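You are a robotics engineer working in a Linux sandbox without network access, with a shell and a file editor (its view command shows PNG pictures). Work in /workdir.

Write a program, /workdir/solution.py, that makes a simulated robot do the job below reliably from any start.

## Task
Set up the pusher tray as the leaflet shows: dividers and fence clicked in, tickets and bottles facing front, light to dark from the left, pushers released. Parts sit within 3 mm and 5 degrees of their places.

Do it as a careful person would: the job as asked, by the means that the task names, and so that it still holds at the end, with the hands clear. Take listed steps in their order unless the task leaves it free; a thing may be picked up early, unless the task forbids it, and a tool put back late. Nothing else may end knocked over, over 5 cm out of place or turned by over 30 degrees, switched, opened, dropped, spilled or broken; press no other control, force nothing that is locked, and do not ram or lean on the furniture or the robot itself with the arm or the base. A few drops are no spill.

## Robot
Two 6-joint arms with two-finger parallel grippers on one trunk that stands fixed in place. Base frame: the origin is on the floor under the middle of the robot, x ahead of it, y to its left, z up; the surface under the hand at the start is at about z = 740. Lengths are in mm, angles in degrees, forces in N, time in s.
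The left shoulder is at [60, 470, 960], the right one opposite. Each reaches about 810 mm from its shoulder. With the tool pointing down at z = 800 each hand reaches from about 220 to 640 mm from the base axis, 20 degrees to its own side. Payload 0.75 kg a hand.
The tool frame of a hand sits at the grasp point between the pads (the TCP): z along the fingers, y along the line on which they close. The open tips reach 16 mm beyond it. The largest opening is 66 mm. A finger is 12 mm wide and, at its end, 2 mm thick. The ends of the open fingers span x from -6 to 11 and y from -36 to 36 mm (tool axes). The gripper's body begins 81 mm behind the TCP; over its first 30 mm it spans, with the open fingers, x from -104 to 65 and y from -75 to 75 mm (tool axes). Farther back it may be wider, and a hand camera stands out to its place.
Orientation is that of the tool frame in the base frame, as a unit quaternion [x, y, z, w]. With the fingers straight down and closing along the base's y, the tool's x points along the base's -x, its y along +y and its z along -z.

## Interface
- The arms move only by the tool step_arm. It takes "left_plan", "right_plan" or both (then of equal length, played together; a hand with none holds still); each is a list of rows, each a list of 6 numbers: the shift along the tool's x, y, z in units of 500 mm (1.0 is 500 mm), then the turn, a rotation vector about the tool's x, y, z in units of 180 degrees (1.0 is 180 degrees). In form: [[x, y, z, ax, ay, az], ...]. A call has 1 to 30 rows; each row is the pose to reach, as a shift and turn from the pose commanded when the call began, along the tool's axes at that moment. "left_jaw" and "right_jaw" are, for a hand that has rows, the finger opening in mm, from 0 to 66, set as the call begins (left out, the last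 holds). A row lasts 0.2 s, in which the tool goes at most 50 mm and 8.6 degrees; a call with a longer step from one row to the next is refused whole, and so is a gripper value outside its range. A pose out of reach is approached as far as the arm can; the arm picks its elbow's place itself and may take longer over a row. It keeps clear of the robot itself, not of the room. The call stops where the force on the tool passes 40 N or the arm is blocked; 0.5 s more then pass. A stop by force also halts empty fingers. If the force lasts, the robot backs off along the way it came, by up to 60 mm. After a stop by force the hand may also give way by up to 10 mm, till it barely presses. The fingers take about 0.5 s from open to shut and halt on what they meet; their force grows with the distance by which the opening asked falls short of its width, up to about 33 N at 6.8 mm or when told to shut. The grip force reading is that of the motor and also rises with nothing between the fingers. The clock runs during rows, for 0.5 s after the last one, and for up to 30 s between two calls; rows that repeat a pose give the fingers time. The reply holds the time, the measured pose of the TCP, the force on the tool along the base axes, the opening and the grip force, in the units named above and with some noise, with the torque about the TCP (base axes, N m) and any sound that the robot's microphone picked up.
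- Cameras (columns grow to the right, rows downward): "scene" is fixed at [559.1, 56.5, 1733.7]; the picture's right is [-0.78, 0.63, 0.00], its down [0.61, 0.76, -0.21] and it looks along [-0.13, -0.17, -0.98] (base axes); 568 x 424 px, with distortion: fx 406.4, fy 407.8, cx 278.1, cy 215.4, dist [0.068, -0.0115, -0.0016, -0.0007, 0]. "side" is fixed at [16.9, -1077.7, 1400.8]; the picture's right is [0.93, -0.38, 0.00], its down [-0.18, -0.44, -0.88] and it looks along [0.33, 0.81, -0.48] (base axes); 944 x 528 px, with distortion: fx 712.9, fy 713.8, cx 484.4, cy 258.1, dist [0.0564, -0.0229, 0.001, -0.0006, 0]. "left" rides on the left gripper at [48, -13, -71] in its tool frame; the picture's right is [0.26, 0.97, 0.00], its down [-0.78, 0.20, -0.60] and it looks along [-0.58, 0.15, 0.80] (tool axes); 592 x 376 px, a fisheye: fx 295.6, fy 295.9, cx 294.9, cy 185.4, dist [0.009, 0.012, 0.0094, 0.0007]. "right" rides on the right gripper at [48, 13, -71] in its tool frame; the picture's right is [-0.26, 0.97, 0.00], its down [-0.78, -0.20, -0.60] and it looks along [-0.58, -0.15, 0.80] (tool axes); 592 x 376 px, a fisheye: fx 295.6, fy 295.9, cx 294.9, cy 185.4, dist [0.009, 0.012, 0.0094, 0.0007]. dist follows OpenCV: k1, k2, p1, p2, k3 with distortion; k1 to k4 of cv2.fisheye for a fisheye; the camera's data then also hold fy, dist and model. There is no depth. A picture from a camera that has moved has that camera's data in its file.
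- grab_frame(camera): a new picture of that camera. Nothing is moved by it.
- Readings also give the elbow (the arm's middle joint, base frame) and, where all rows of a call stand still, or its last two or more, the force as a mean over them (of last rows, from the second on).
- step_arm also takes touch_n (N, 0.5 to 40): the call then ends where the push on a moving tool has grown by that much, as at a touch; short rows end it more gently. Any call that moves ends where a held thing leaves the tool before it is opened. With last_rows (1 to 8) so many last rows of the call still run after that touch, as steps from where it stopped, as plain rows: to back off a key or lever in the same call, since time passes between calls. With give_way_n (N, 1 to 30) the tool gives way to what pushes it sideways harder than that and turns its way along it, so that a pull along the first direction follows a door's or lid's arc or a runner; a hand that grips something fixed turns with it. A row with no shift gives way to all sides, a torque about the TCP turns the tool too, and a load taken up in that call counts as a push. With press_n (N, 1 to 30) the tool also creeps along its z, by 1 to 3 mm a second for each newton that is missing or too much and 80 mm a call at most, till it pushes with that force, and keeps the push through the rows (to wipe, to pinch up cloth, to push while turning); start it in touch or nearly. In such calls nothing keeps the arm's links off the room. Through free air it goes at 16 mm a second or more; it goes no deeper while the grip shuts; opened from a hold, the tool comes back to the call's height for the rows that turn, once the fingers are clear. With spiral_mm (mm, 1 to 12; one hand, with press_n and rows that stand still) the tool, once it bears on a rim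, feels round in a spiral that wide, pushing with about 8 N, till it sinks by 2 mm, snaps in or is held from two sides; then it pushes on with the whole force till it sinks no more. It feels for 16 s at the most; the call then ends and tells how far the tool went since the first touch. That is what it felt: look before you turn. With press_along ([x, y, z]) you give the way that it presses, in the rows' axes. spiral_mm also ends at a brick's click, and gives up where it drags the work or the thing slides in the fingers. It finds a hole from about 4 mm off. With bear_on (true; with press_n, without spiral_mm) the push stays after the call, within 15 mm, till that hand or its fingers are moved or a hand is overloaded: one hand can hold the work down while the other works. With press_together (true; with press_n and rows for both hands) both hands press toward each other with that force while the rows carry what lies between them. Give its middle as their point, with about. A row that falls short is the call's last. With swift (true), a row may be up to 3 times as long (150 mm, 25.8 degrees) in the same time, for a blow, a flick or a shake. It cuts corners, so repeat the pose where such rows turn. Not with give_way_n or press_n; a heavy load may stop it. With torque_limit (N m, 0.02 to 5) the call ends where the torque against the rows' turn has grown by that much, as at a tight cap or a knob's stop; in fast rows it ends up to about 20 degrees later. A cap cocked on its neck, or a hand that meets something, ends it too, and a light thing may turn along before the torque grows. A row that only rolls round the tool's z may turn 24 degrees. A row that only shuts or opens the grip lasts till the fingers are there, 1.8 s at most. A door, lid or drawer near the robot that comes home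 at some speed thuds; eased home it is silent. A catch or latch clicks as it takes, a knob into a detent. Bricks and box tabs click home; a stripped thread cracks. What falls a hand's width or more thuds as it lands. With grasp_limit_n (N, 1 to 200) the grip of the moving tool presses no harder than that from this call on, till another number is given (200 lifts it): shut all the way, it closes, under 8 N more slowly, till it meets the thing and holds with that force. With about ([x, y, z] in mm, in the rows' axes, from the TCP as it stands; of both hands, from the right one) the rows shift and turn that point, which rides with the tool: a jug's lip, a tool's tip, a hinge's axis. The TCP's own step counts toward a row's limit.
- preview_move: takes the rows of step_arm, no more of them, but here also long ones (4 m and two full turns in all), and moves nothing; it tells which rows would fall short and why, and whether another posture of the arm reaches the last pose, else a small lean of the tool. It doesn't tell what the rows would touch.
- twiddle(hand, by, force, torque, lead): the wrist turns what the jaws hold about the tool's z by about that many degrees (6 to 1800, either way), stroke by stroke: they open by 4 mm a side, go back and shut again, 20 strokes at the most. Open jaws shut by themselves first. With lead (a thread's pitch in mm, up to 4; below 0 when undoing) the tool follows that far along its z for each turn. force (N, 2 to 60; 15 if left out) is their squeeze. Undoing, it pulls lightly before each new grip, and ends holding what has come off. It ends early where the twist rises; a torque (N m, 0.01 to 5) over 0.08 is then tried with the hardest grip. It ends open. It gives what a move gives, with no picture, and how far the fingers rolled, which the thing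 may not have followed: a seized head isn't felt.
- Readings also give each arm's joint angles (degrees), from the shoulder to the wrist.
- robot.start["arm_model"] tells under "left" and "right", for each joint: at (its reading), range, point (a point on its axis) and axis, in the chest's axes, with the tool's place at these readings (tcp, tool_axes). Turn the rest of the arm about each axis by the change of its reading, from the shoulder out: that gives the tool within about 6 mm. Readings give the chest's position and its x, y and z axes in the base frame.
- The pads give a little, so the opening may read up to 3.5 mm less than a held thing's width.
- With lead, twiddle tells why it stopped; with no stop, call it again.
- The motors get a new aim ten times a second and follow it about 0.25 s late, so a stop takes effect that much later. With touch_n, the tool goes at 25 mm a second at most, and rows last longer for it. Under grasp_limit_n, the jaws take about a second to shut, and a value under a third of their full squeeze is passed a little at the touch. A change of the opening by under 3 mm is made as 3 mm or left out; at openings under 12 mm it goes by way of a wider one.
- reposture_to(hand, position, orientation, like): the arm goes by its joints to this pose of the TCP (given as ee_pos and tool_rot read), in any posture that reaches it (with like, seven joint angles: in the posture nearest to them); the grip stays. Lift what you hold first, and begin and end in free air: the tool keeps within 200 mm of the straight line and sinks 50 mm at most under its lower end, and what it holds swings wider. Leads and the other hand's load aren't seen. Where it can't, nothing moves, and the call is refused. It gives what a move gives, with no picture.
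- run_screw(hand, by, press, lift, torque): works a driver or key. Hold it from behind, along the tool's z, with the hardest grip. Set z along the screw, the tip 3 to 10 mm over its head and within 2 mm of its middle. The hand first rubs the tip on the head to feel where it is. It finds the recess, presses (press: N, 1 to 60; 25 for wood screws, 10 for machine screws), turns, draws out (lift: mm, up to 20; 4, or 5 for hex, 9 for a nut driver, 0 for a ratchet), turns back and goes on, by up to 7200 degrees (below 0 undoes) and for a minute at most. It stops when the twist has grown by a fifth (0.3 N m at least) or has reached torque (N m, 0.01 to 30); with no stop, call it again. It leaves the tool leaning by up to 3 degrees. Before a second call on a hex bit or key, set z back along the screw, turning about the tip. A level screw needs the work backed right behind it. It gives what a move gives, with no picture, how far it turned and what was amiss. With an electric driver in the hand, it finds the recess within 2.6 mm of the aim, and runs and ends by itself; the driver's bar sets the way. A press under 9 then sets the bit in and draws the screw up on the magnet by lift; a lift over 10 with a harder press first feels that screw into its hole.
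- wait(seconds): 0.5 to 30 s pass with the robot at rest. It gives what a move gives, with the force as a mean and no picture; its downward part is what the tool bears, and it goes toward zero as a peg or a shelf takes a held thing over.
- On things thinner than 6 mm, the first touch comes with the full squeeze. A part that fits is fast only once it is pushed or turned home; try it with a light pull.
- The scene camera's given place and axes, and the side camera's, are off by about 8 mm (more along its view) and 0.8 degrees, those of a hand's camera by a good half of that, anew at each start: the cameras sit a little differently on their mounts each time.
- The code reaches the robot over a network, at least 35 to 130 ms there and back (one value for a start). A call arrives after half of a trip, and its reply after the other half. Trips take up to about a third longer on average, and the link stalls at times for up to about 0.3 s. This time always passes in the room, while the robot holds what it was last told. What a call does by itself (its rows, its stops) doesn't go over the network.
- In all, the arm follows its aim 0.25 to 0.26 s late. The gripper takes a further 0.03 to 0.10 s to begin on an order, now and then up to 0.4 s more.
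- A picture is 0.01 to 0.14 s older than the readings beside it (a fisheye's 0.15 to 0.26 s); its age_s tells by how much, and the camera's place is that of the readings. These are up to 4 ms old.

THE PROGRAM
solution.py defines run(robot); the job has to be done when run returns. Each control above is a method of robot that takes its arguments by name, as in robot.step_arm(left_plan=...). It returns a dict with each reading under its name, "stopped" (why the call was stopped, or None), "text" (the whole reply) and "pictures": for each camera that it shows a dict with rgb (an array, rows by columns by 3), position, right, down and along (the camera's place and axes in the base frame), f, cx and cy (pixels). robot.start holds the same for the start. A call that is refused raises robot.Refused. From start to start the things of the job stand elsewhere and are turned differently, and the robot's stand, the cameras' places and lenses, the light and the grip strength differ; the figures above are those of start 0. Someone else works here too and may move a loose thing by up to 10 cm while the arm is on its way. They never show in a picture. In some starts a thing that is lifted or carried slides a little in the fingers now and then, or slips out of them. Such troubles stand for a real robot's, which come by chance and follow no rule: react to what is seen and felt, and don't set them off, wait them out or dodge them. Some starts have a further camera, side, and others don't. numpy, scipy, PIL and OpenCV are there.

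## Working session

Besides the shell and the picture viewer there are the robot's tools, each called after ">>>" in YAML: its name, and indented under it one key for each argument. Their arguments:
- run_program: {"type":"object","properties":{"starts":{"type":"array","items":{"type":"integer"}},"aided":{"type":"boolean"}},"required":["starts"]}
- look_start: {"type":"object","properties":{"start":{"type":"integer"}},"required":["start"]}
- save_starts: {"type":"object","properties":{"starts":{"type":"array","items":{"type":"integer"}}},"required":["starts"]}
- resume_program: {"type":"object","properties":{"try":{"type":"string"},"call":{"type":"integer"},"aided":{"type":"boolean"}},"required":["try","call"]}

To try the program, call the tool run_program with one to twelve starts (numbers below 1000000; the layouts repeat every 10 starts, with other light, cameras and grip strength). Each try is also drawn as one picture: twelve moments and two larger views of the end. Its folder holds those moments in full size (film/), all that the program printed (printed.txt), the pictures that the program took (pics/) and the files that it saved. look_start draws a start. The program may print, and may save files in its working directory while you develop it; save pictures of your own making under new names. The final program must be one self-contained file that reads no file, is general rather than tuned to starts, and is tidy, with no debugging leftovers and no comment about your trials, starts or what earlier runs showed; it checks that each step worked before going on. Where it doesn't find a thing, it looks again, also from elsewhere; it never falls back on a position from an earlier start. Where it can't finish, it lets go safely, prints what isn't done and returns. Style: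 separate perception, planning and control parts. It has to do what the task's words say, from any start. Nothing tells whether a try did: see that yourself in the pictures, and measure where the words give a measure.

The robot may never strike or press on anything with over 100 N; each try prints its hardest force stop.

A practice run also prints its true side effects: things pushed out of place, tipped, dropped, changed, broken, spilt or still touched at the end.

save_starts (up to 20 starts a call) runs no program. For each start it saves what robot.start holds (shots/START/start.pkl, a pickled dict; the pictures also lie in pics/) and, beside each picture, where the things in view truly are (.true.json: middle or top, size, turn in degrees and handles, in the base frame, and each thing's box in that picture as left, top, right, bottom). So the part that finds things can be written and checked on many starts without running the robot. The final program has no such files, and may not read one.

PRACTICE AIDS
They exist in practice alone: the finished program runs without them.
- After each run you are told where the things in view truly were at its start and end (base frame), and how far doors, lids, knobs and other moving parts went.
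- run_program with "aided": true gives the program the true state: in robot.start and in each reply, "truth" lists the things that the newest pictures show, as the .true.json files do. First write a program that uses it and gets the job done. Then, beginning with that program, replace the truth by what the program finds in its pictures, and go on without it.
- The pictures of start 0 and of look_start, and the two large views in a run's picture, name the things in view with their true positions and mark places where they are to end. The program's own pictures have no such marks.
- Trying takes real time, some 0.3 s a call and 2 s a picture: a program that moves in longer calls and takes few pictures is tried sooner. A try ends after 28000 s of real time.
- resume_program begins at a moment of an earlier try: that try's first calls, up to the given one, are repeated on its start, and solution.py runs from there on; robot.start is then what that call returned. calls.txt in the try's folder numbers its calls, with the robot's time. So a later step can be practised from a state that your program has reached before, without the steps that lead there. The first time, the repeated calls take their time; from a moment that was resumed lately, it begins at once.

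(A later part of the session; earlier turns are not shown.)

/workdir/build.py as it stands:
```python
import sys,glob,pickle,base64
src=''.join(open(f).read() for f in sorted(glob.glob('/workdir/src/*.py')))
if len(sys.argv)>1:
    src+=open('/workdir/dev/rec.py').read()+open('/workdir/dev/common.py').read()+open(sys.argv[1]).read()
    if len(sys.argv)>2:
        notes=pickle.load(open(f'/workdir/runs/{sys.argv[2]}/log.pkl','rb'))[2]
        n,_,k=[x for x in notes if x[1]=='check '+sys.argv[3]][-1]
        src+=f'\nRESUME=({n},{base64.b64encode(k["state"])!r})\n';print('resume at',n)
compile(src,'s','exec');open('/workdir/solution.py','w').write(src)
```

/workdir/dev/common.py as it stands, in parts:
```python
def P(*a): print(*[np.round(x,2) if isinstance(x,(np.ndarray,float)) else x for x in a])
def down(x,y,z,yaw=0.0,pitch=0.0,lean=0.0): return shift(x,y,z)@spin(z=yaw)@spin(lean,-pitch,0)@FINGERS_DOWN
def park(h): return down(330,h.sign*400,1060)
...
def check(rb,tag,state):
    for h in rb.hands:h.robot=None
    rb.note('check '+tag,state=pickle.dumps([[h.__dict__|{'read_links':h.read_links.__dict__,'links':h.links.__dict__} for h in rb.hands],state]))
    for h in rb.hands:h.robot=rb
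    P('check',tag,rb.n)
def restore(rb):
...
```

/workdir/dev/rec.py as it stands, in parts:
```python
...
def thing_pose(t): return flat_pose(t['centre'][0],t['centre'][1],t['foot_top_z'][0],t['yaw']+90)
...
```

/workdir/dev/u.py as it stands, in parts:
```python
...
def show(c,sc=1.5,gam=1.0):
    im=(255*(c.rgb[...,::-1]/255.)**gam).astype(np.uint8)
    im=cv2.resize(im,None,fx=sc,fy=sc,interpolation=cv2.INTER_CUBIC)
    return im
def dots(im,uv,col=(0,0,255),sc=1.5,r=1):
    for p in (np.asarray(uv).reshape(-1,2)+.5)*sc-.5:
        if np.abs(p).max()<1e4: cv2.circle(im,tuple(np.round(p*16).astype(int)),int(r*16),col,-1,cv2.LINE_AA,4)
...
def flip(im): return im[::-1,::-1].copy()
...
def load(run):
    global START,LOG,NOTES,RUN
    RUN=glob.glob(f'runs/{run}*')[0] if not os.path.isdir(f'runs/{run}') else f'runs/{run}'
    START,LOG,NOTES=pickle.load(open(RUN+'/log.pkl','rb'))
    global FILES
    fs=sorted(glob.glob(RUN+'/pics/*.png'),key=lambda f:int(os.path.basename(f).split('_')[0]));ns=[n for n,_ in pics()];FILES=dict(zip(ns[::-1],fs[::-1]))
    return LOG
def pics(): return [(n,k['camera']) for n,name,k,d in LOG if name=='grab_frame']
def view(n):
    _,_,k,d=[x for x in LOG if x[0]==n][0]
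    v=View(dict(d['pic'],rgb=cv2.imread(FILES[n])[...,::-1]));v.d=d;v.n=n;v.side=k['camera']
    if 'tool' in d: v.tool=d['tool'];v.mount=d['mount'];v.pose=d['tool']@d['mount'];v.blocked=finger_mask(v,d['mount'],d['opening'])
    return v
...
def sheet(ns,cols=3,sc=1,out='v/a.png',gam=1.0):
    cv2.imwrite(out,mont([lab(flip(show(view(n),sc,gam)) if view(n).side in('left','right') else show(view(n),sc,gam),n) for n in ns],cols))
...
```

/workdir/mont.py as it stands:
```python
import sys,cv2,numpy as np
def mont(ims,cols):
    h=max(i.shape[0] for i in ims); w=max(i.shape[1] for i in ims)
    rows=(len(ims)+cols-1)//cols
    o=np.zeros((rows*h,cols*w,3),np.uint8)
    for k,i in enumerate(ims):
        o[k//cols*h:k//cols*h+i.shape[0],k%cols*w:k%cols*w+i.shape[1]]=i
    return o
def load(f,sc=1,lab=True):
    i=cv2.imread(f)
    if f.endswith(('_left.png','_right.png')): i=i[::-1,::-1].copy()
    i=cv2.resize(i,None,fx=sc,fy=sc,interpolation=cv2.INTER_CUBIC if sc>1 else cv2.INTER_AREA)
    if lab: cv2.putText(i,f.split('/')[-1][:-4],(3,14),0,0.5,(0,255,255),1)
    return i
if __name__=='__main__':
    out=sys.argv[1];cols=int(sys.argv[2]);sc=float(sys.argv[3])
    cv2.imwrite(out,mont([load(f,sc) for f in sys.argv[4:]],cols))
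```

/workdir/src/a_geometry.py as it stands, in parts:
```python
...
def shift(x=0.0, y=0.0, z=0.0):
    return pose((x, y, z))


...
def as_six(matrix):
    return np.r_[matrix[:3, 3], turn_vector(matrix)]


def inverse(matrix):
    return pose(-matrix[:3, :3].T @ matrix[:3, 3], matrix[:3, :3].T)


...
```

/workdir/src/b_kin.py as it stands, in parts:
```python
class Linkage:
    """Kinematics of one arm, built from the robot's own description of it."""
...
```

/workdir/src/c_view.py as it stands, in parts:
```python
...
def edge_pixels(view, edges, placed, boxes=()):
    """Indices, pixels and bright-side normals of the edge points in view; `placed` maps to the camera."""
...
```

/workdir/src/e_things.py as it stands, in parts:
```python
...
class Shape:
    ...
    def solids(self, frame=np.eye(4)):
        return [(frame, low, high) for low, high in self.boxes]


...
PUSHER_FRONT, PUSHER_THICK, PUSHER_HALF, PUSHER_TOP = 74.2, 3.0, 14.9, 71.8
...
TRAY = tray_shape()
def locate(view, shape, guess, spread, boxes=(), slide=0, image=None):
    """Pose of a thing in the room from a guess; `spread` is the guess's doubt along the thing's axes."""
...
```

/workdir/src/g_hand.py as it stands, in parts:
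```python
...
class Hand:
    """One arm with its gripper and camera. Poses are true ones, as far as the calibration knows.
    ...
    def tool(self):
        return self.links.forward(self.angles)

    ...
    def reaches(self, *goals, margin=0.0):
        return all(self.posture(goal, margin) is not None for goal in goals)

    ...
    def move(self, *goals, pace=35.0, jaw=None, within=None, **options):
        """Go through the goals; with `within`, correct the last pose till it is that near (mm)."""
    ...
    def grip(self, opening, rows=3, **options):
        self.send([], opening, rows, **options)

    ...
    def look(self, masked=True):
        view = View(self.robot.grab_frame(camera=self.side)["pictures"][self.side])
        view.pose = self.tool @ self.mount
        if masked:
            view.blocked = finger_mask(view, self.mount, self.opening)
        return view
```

View /workdir/v/a.png

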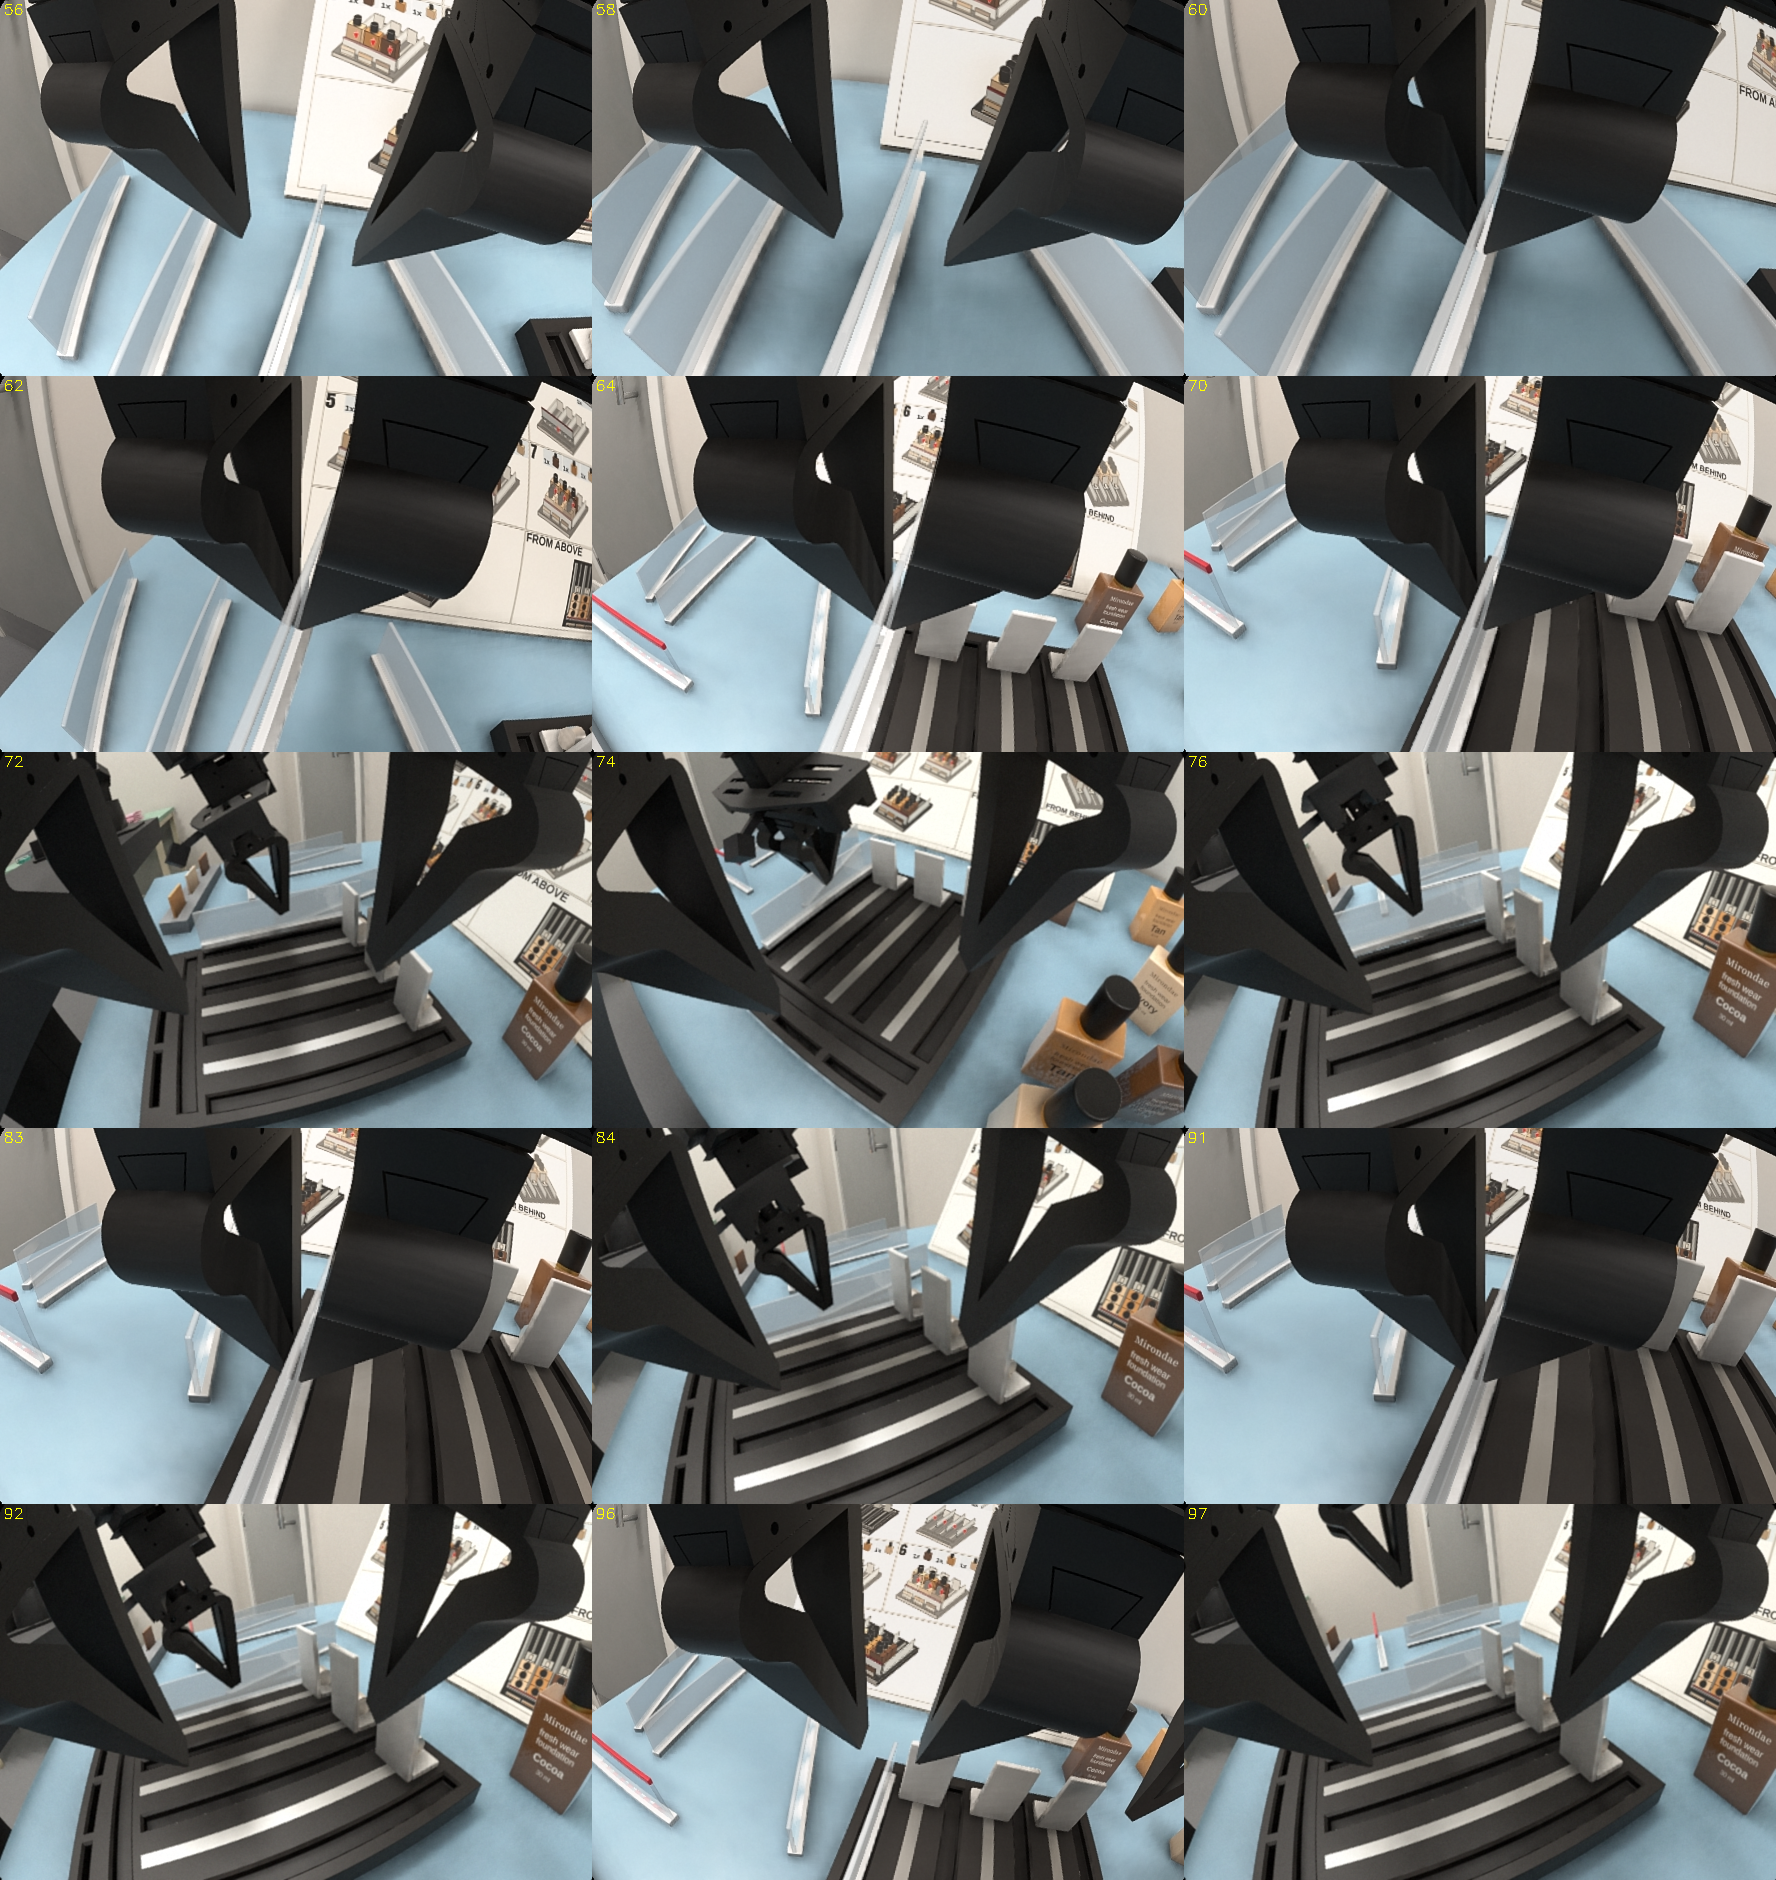

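```bash
cd /workdir && cat >> dev/common.py <<'E'
def tell(rb,h,tag,part=None,g=None):
    o=rb.last;ex={a:b for a,b in o.items() if not a.startswith(('left','right','chest','time','stopped','text','pictures','truth'))}
    P(rb.n,tag,as_six(inverse(g)@h.tool@part) if part is not None else '',h.force,h.opening,(o.get('stopped') or '')[:90],ex or '')
E
cat > dev/e2.py <<'E'
def experiment(rb):
    L,R,(tray,W)=restore(rb)
    for p in((250,200,930,0,0),(220,200,880,0,10),(330,180,880,0,0),(390,240,870,-102,20),(305,230,860,-102,20),(300,140,860,78,0),(380,120,880,78,0)):
        T=W@down(*p)
        if L.reaches(T): L.move(T);L.look()
    L.move(park(L))
    B=[(t['name'],W@thing_pose(t)) for t in rb.truth if 'bottle' in t['name']]
    R.move(W@down(300,-300,1000));R.look()
    R.move(W@down(230,-300,930,0,10));R.look()
    for k,(i,u) in enumerate(((2,-61),(5,-30))):
        b=B[i][1];G=down(0,0,94,0,10*k)
        R.move(b@shift(-30,0,70)@G,jaw=40);R.look()
        R.move(b@shift(z=30)@G,within=1.2);R.look()
        R.move(b@G,pace=8,within=1.5);R.look()
        R.grip(0,6);P(R.opening,R.squeeze);R.look();part=inverse(G);P(as_six(inverse(b)@R.tool@part))
        R.move(b@shift(z=110)@G,pace=15);P(R.opening,R.squeeze);R.look()
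        g=tray@shift(u,-52,18)
        R.move(g@shift(z=110)@G);R.look()
        R.move(g@shift(z=8)@G,pace=10,within=1);R.look()
        for z in(2,-1,-3): R.move(g@shift(z=z)@G,pace=2,free=z>0);tell(rb,R,z,part,g)
        R.grip(34);R.look();R.move(g@shift(z=60)@G,pace=10);R.look()
        P([(t['centre'],t['yaw'],t['tilt']) for t in rb.truth if 'bottle' in t['name']][i],(inverse(W)@g)[:3,3])
    check(rb,'b',(tray,W))
    g=tray@shift(PUSHER_FRONT+1.5,-52,PUSHER_TOP);G=down(3,0,4,0,0);part=inverse(G)
    R.move(g@shift(z=70)@G,jaw=44);R.look()
    R.move(g@shift(z=20)@G,within=1.2);R.move(g@G,pace=6,within=1.5);R.look()
    R.grip(0,6);tell(rb,R,'grip',part,g)
    for u in(1,2,3,4,6,8,10,14,18,25,35,50):
        R.move(g@shift(-u)@G,pace=3,free=False,hold=2);tell(rb,R,u,part,g)
    R.look();R.grip(44);tell(rb,R,'open',part,g);R.look()
    R.move(g@shift(-50,0,70)@G,pace=10);R.look()
E
python3 build.py dev/e2.py 007_start0 cal
```

```text
resume at 51
```

>>> resume_program:
  try: "007_start0"
  call: 51
  aided: true

```text
start 0: the program ran to its end; ended at 196 s after 94 calls; force stops 0; side effects: none; picture: runs/008_start0/film.png
truly, at the start (base frame, mm): pusher tray middle [392.0, -78.0, 749.0], turned -89.0 degrees; ivory price ticket middle [304.0, 185.0, 766.0], turned -102.0 degrees; flat ivory foundation bottle middle [321.0, -238.0, 787.0], turned -72.0 degrees; flat ivory foundation bottle middle [421.0, -391.0, 787.0], turned -77.0 degrees; flat ivory foundation bottle middle [468.0, -303.0, 787.0], turned -112.0 degrees; tan price ticket middle [290.0, 117.0, 766.0], turned -102.0 degrees; flat tan foundation bottle middle [316.0, -303.0, 787.0], turned -100.0 degrees; flat tan foundation bottle middle [377.0, -241.0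, 787.0], turned -86.0 degrees; flat tan foundation bottle middle [591.0, -313.0, 787.0], turned -78.0 degrees; cocoa price ticket middle [319.0, 254.0, 766.0], turned -102.0 degrees; flat cocoa foundation bottle middle [332.0, -377.0, 787.0], turned -74.0 degrees; flat cocoa foundation bottle middle [380.0, -310.0, 787.0], turned -77.0 degrees; flat cocoa foundation bottle middle [554.0, -189.0, 787.0], turned -91.0 degrees; lane divider middle [514.0, 277.0, 759.0], turned -67.0 degrees; lane divider middle [507.0, 207.0, 759.0], turned -84.0 degrees; lane divider middle [492.0, 149.0, 759.0], turned -95.0 degrees
truly, at the end (base frame, mm): pusher tray middle [392.0, -78.0, 749.0], turned -89.0 degrees; ivory price ticket middle [304.0, 185.0, 766.0], turned -102.0 degrees; flat ivory foundation bottle middle [321.0, -238.0, 787.0], turned -72.0 degrees; flat ivory foundation bottle middle [421.0, -391.0, 787.0], turned -77.0 degrees; flat ivory foundation bottle middle [221.0, -124.0, 753.0], turned -95.0 degrees; tan price ticket middle [290.0, 117.0, 766.0], turned -102.0 degrees; flat tan foundation bottle middle [316.0, -303.0, 787.0], turned -100.0 degrees; flat tan foundation bottle middle [377.0, -241.0, 787.0], turned -86.0 degrees; flat tan foundation bottle middle [313.0, -132.0, 805.0], turned -89.0 degrees; cocoa price ticket middle [319.0, 254.0, 766.0], turned -102.0 degrees; flat cocoa foundation bottle middle [332.0, -377.0, 787.0], turned -74.0 degrees; flat cocoa foundation bottle middle [380.0, -310.0, 787.0], turned -77.0 degrees; flat cocoa foundation bottle middle [554.0, -189.0, 787.0], turned -91.0 degrees; lane divider middle [514.0, 277.0, 759.0], turned -67.0 degrees; lane divider middle [507.0, 207.0, 759.0], turned -84.0 degrees;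 lane divider middle [492.0, 149.0, 759.0], turned -95.0 degrees
20.8 32.6
[ 0.01  0.85  0.22  0.2  -0.16  0.11]
20.8 33.3
89 2 [ 0.83  1.15  1.88  0.25 -0.39  0.03] [0.8 2.2 3. ] 20.8  
90 -1 [ 0.03  0.65  0.68  0.33  0.15 -0.39] [-7.  -7.1  2.1] 20.8  
91 -3 [ 0.97  1.39  0.47  0.52 -0.04 -0.4 ] [-0.9 -2.   9.5] 20.8  
([336.0, -132.0, 805.0], -90.0, 0) [ 331.92 -131.06  758.  ]
20.8 32.9
[-0.41  0.18 -1.76  0.03 -0.08  0.03]
20.8 33.2
114 2 [-1.07  0.88  2.01  0.09  0.   -0.1 ] [-0.5 -0.4  2. ] 20.8  
115 -1 [ 0.21 -0.53 -0.41 -0.16 -0.09 -0.01] [-1.2  0.4  3.8] 20.8  
116 -3 [ 1.6   1.05 -0.56  0.18 -0.35  0.04] [0.7 0.4 6.2] 20.8  
([366.0, -131.0, 805.0], -89.0, 0) [ 362.91 -130.52  758.  ]
check b 120
128 grip [-0.77  0.12  0.07  0.12 -0.06  0.12] [-2.4  -1.84  3.91] 29.0  
129 1 [-0.87  0.25 -0.14  0.15  0.05  0.08] [-6.35 -4.93 -4.75] 29.0  
130 2 [-2.4  -0.04 -0.4   0.12  0.07  0.05] [13.72  9.41 -4.91] 29.0  
131 3 [-4.03 -0.01 -0.48  0.13  0.06  0.05] [14.51 11.03 -4.51] 29.0  
132 4 [-4.3   0.28 -0.27  0.11  0.11  0.08] [-4.62 -3.46 -4.95] 29.0  
133 6 [-6.08  0.14 -0.49  0.15  0.19  0.12] [12.14  8.4  -3.42] 29.0  
134 8 [-10.24   0.27  -0.14   0.11   0.41   0.11] [12.03  8.74 -2.97] 29.0  
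135 10 [-11.86   0.22  -0.49   0.11   0.41   0.11] [11.52  9.41 -3.49] 29.0  
136 14 [-15.79   0.28  -0.24   0.03   0.49   0.17] [11.48  8.23 -3.81] 29.0  
137 18 [-20.61   0.28  -0.5   -0.01   0.54   0.17] [11.18  8.51 -4.05] 29.0  
138 25 [-27.47   0.51  -0.11   0.02   0.46   0.14] [11.08  8.29 -3.52] 29.0  
139 35 [-38.84   0.26  -0.25  -0.02   0.47   0.19] [10.36  8.99 -3.39] 29.0  
140 50 [-53.03   0.43  -0.13  -0.09   0.53   0.28] [ 9.48  8.63 -3.92] 29.0  
142 open [-51.68  -0.23   0.63  -0.24   0.15   0.35] [ 6.77  5.4  -3.76] 44.0
```

```bash
cd /workdir && python3 - <<'E'
exec(open('/workdir/dev/u.py').read())
load('008');print(pics());ns=[n for n,_ in pics()];sheet(ns[:9],3);sheet(ns[9:18]+ns[-9:-6]+ns[-5:-2],3,out='v/b.png')
E
tail -5 runs/008_start0/printed.txt
```

```text
[(53, 'left'), (55, 'left'), (57, 'left'), (59, 'left'), (61, 'left'), (64, 'left'), (66, 'left'), (69, 'right'), (71, 'right'), (73, 'right'), (77, 'right'), (79, 'right'), (81, 'right'), (83, 'right'), (85, 'right'), (88, 'right'), (93, 'right'), (95, 'right'), (97, 'right'), (102, 'right'), (104, 'right'), (106, 'right'), (108, 'right'), (110, 'right'), (113, 'right'), (118, 'right'), (120, 'right'), (122, 'right'), (127, 'right'), (141, 'right'), (143, 'right'), (145, 'right')]
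137 18 [-20.61   0.28  -0.5   -0.01   0.54   0.17] [11.18  8.51 -4.05] 29.0  
138 25 [-27.47   0.51  -0.11   0.02   0.46   0.14] [11.08  8.29 -3.52] 29.0  
139 35 [-38.84   0.26  -0.25  -0.02   0.47   0.19] [10.36  8.99 -3.39] 29.0  
140 50 [-53.03   0.43  -0.13  -0.09   0.53   0.28] [ 9.48  8.63 -3.92] 29.0  
142 open [-51.68  -0.23   0.63  -0.24   0.15   0.35] [ 6.77  5.4  -3.76] 44.0  
```

View /workdir/v/a.png

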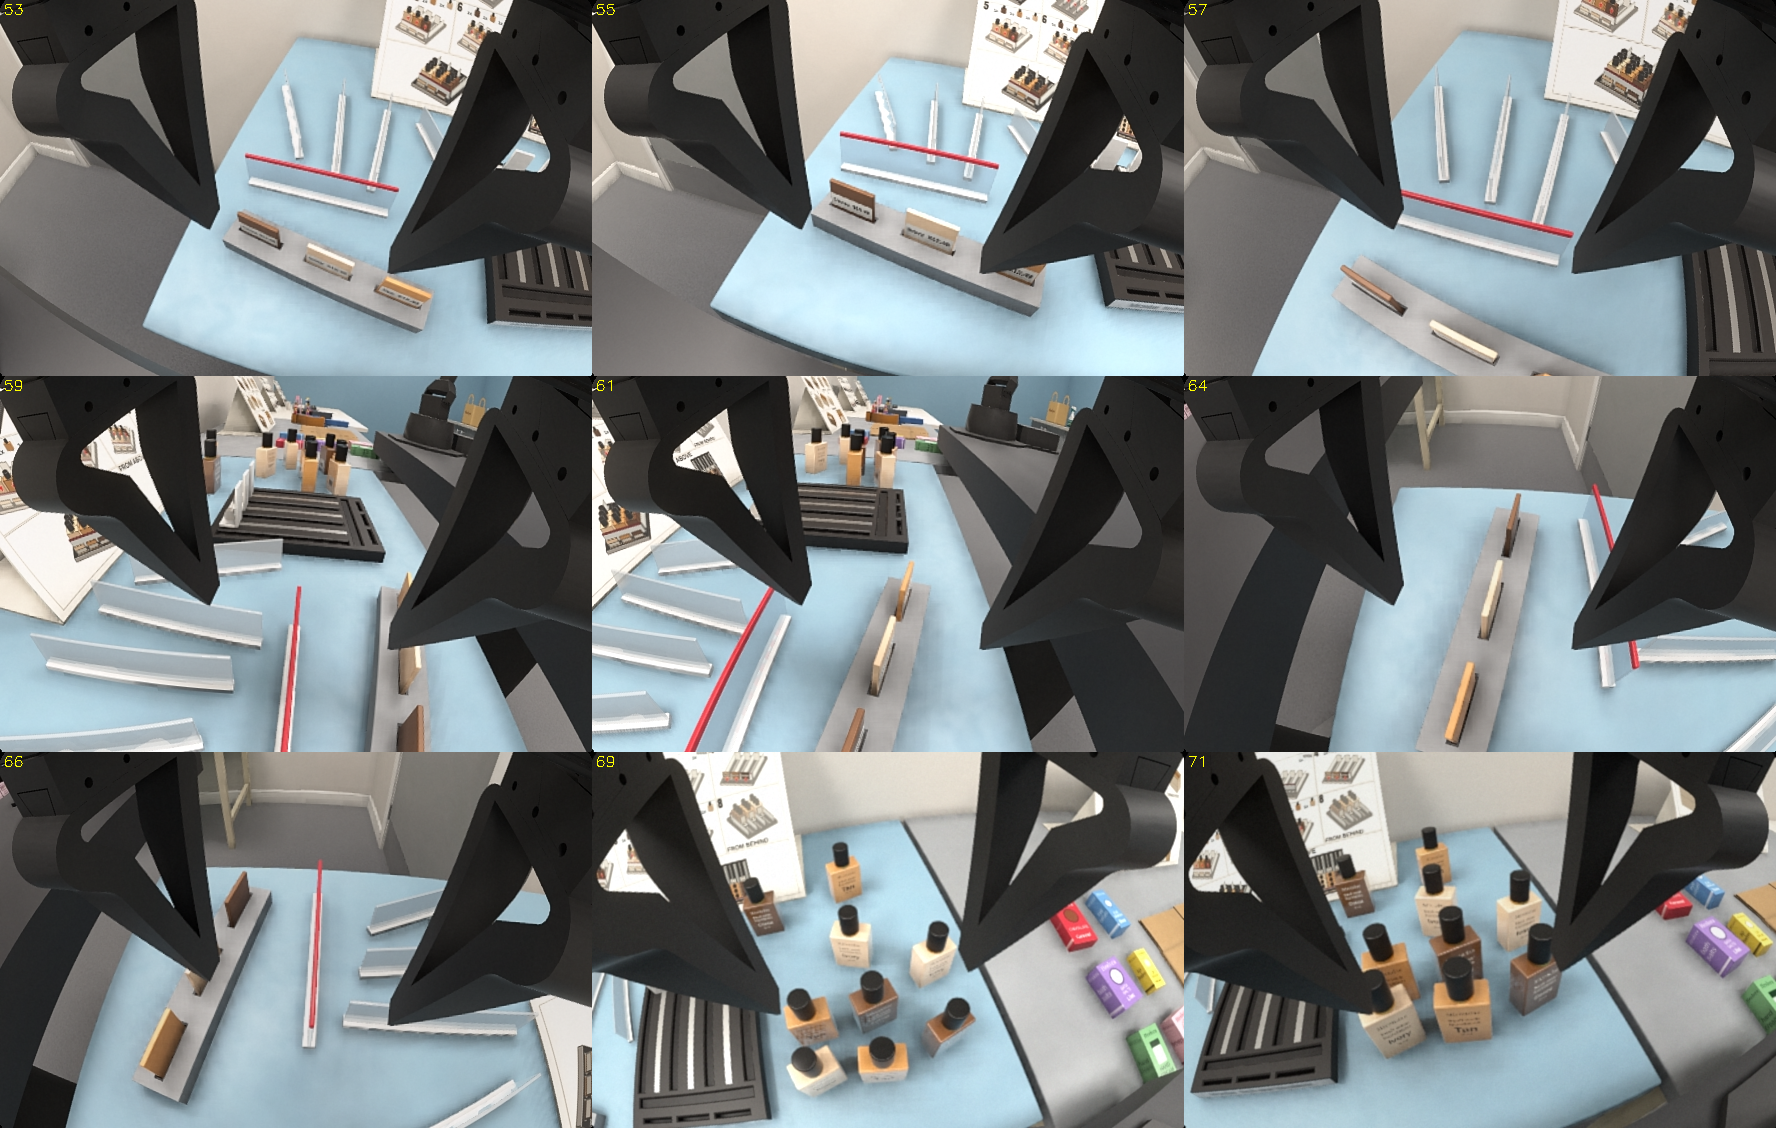

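View /workdir/v/b.png

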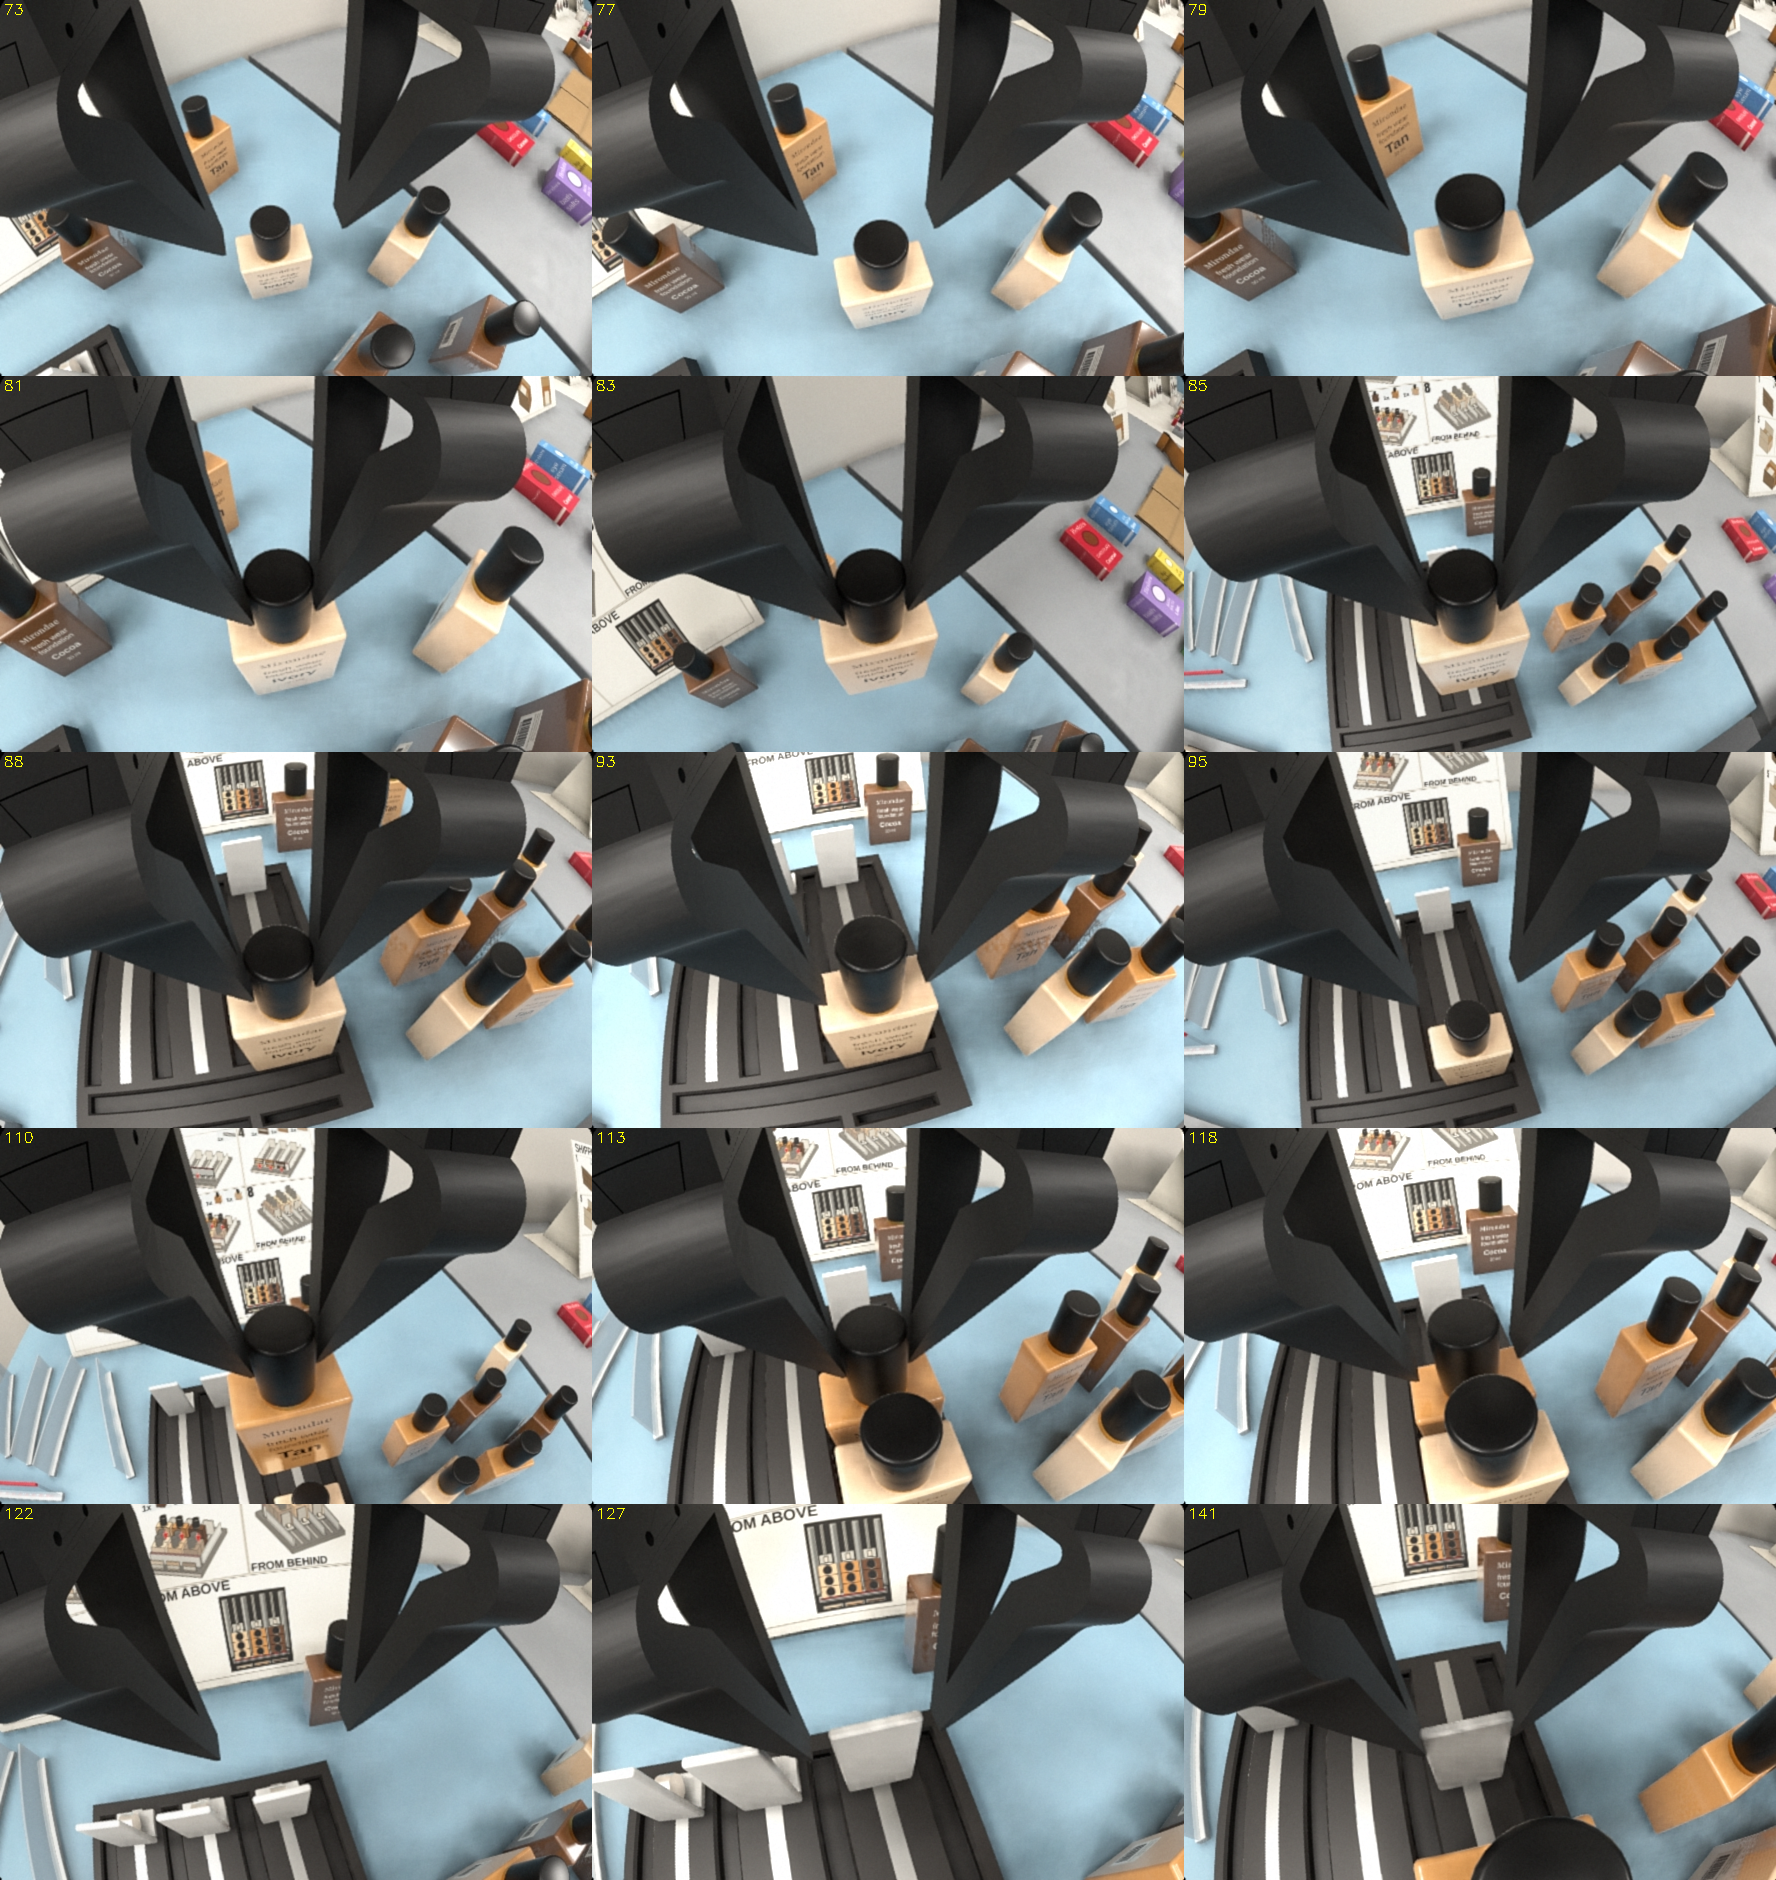

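```bash
cd /workdir && cat >> dev/u.py <<'E'
def crop(v,cx,cy,w,h,sc,gam=1.0,pts=None):
    im=show(v,sc,gam)
    if pts is not None: dots(im,pts,sc=sc,r=1)
    im=flip(im);return im[max(0,int((cy-h/2)*sc)):int((cy+h/2)*sc),max(0,int((cx-w/2)*sc)):int((cx+w/2)*sc)]
E
python3 - <<'E'
exec(open('/workdir/dev/u.py').read())
load('007');a=[crop(view(70),210,240,110,120,5),crop(view(70),45,215,90,120,5),crop(view(58),50,260,100,120,5)]
load('008');a+=[crop(view(59),210,270,110,120,5),crop(view(61),280,290,110,120,5),crop(view(55),330,235,110,120,5),crop(view(79),285,250,150,160,3.7),crop(view(79),470,230,150,160,3.7),crop(view(118),470,250,150,160,3.7)]
cv2.imwrite('v/a.png',mont(a,3))
E
```

```text
(no output)
```

View /workdir/v/a.png

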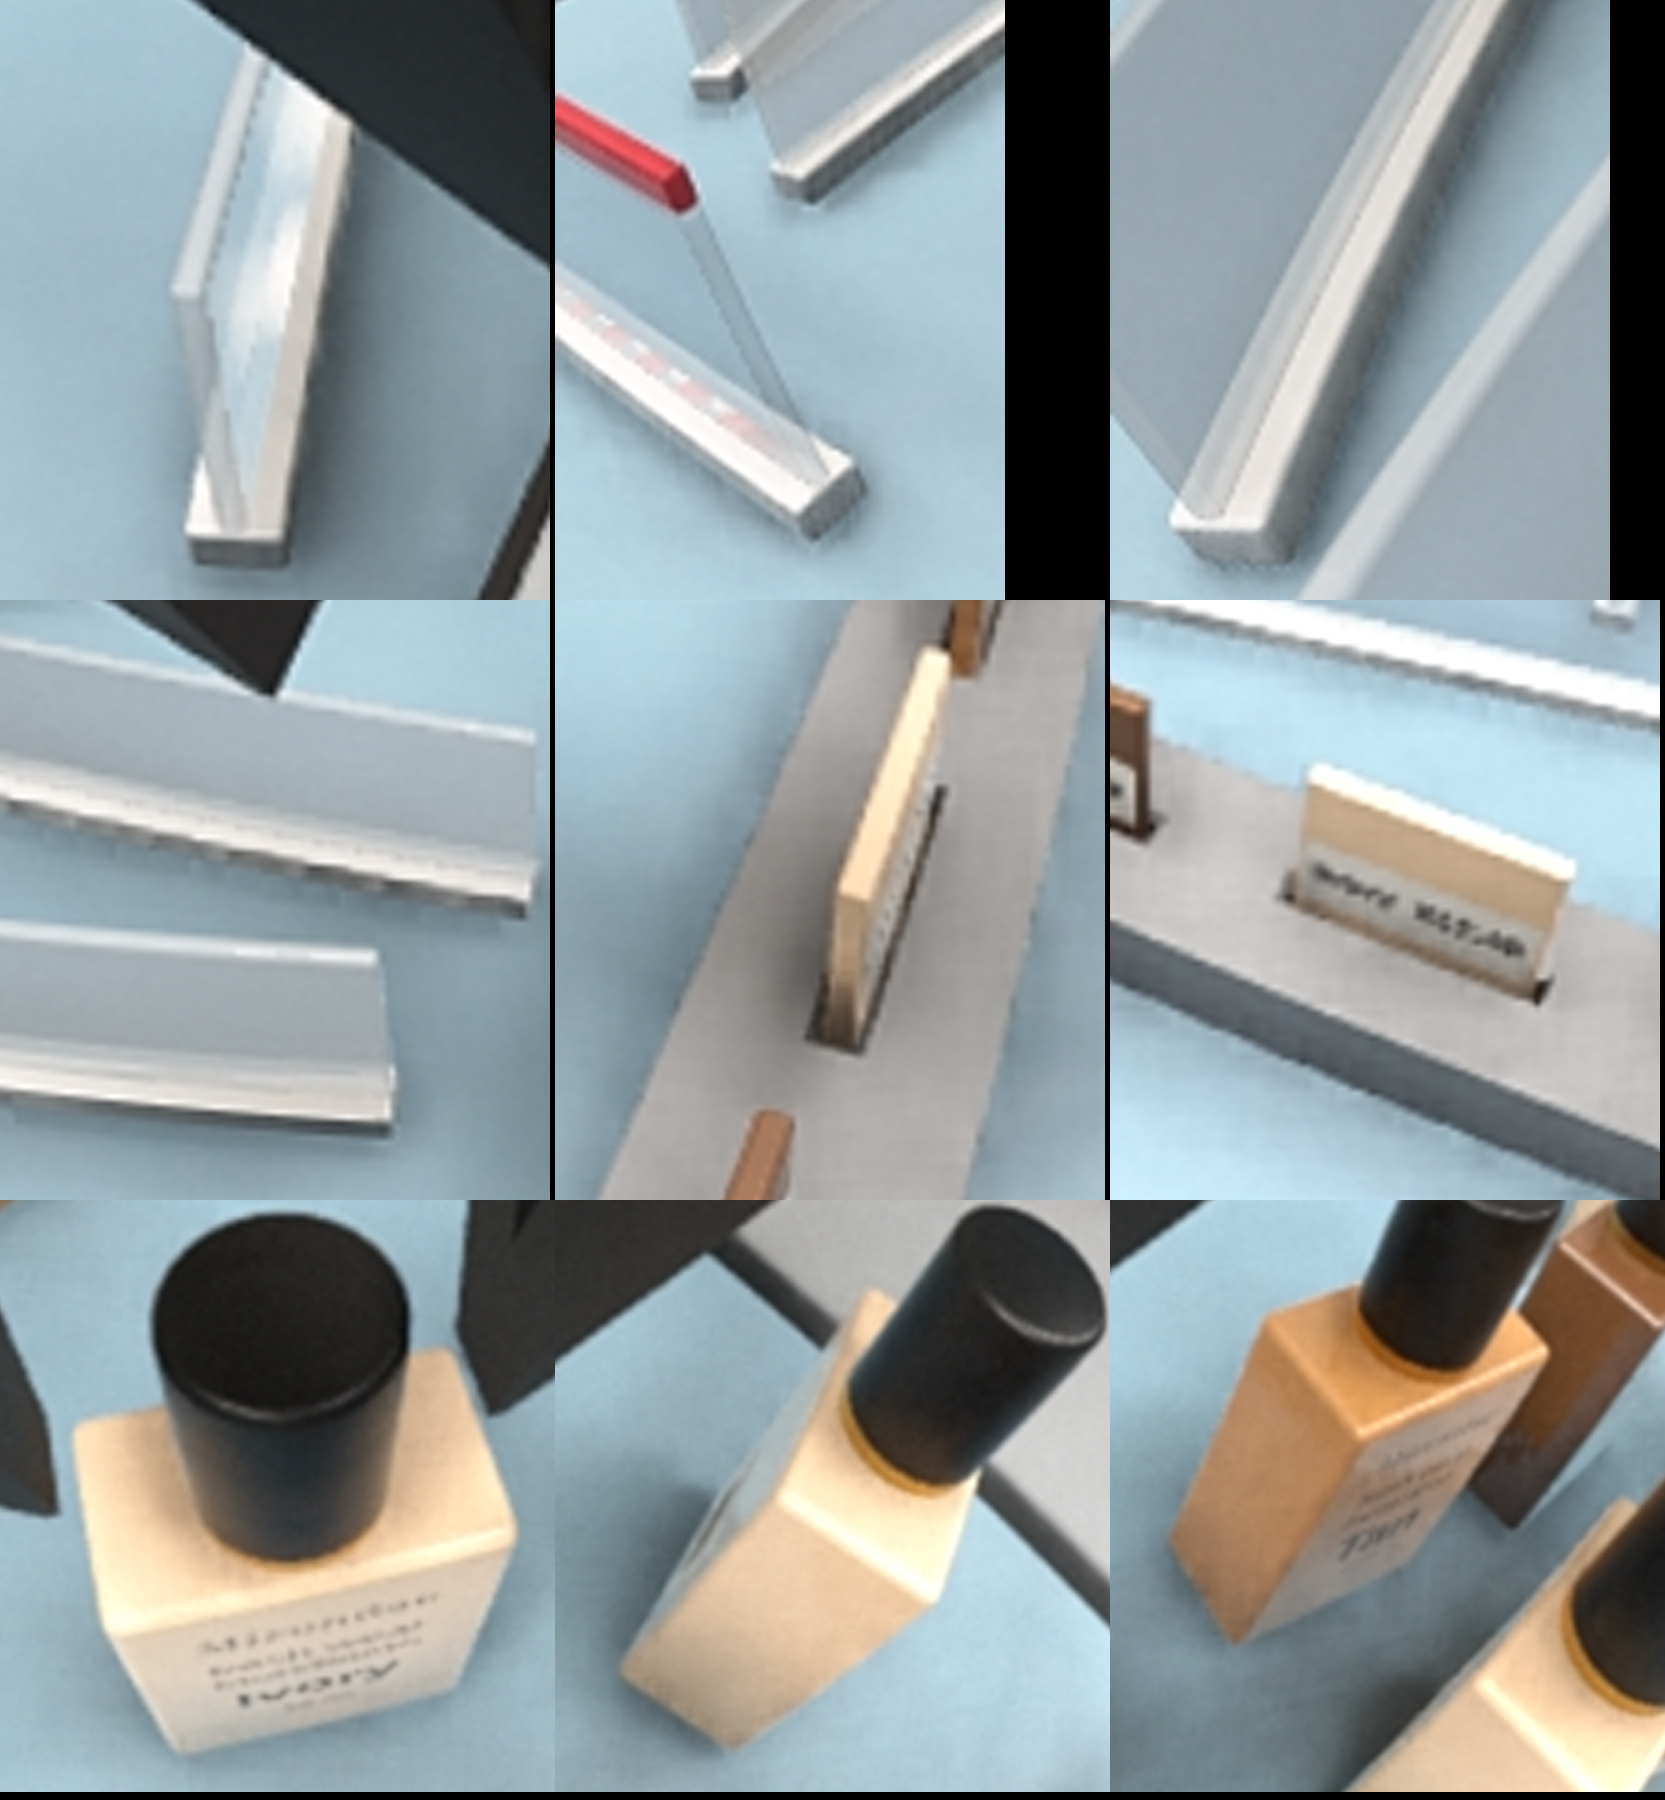

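```bash
cd /workdir && cat >> dev/u.py <<'E'
def state(tag):
    n,_,k=[x for x in NOTES if x[1]=='check '+tag][-1];hs,st=pickle.loads(k['state']);H={}
    for d in hs:
        h=Hand.__new__(Hand);h.__dict__.update(d)
        for k in('links','read_links'):
            l=Linkage.__new__(Linkage);l.__dict__.update(d[k]);setattr(h,k,l)
        H[h.side]=h
    return H,st
E
python3 - <<'E'
exec(open('/workdir/dev/u.py').read())
load('007');H,(tray,W)=state('cal');ims=[]
for n in(33,35,37,39,41,43):
    v=view(n);f=locate(v,TRAY,tray,(20,20,15,5,5,4),slide=70);im=show(v,1,.7)
    dots(im,edge_pixels(v,TRAY.edges,inverse(v.pose)@tray,TRAY.solids())[1],(0,255,0),sc=1)
    dots(im,edge_pixels(v,TRAY.edges,inverse(v.pose)@f.pose,TRAY.solids())[1],sc=1);print(n,f.share,f.x);ims.append(flip(im))
cv2.imwrite('v/a.png',mont(ims,3))
E
```

```text
33 0.6336898395721925 [ 15.56 -29.01  -2.82  -1.25   4.9   -1.79]
35 0.6732456140350878 [-8.27  5.92 -2.84  1.05  0.96  1.63]
37 0.7911832946635731 [-1.12 -3.68  6.8   0.11  0.3  -0.52]
39 0.84 [ 2.51  1.66  3.01 -0.88 -0.32 -0.26]
41 1.0 [-24.38   1.63  -0.58  -0.45   0.97   1.26]
43 0.8805620608899297 [-2.96 -4.51 -1.82 -0.89 -0.29  0.01]
```

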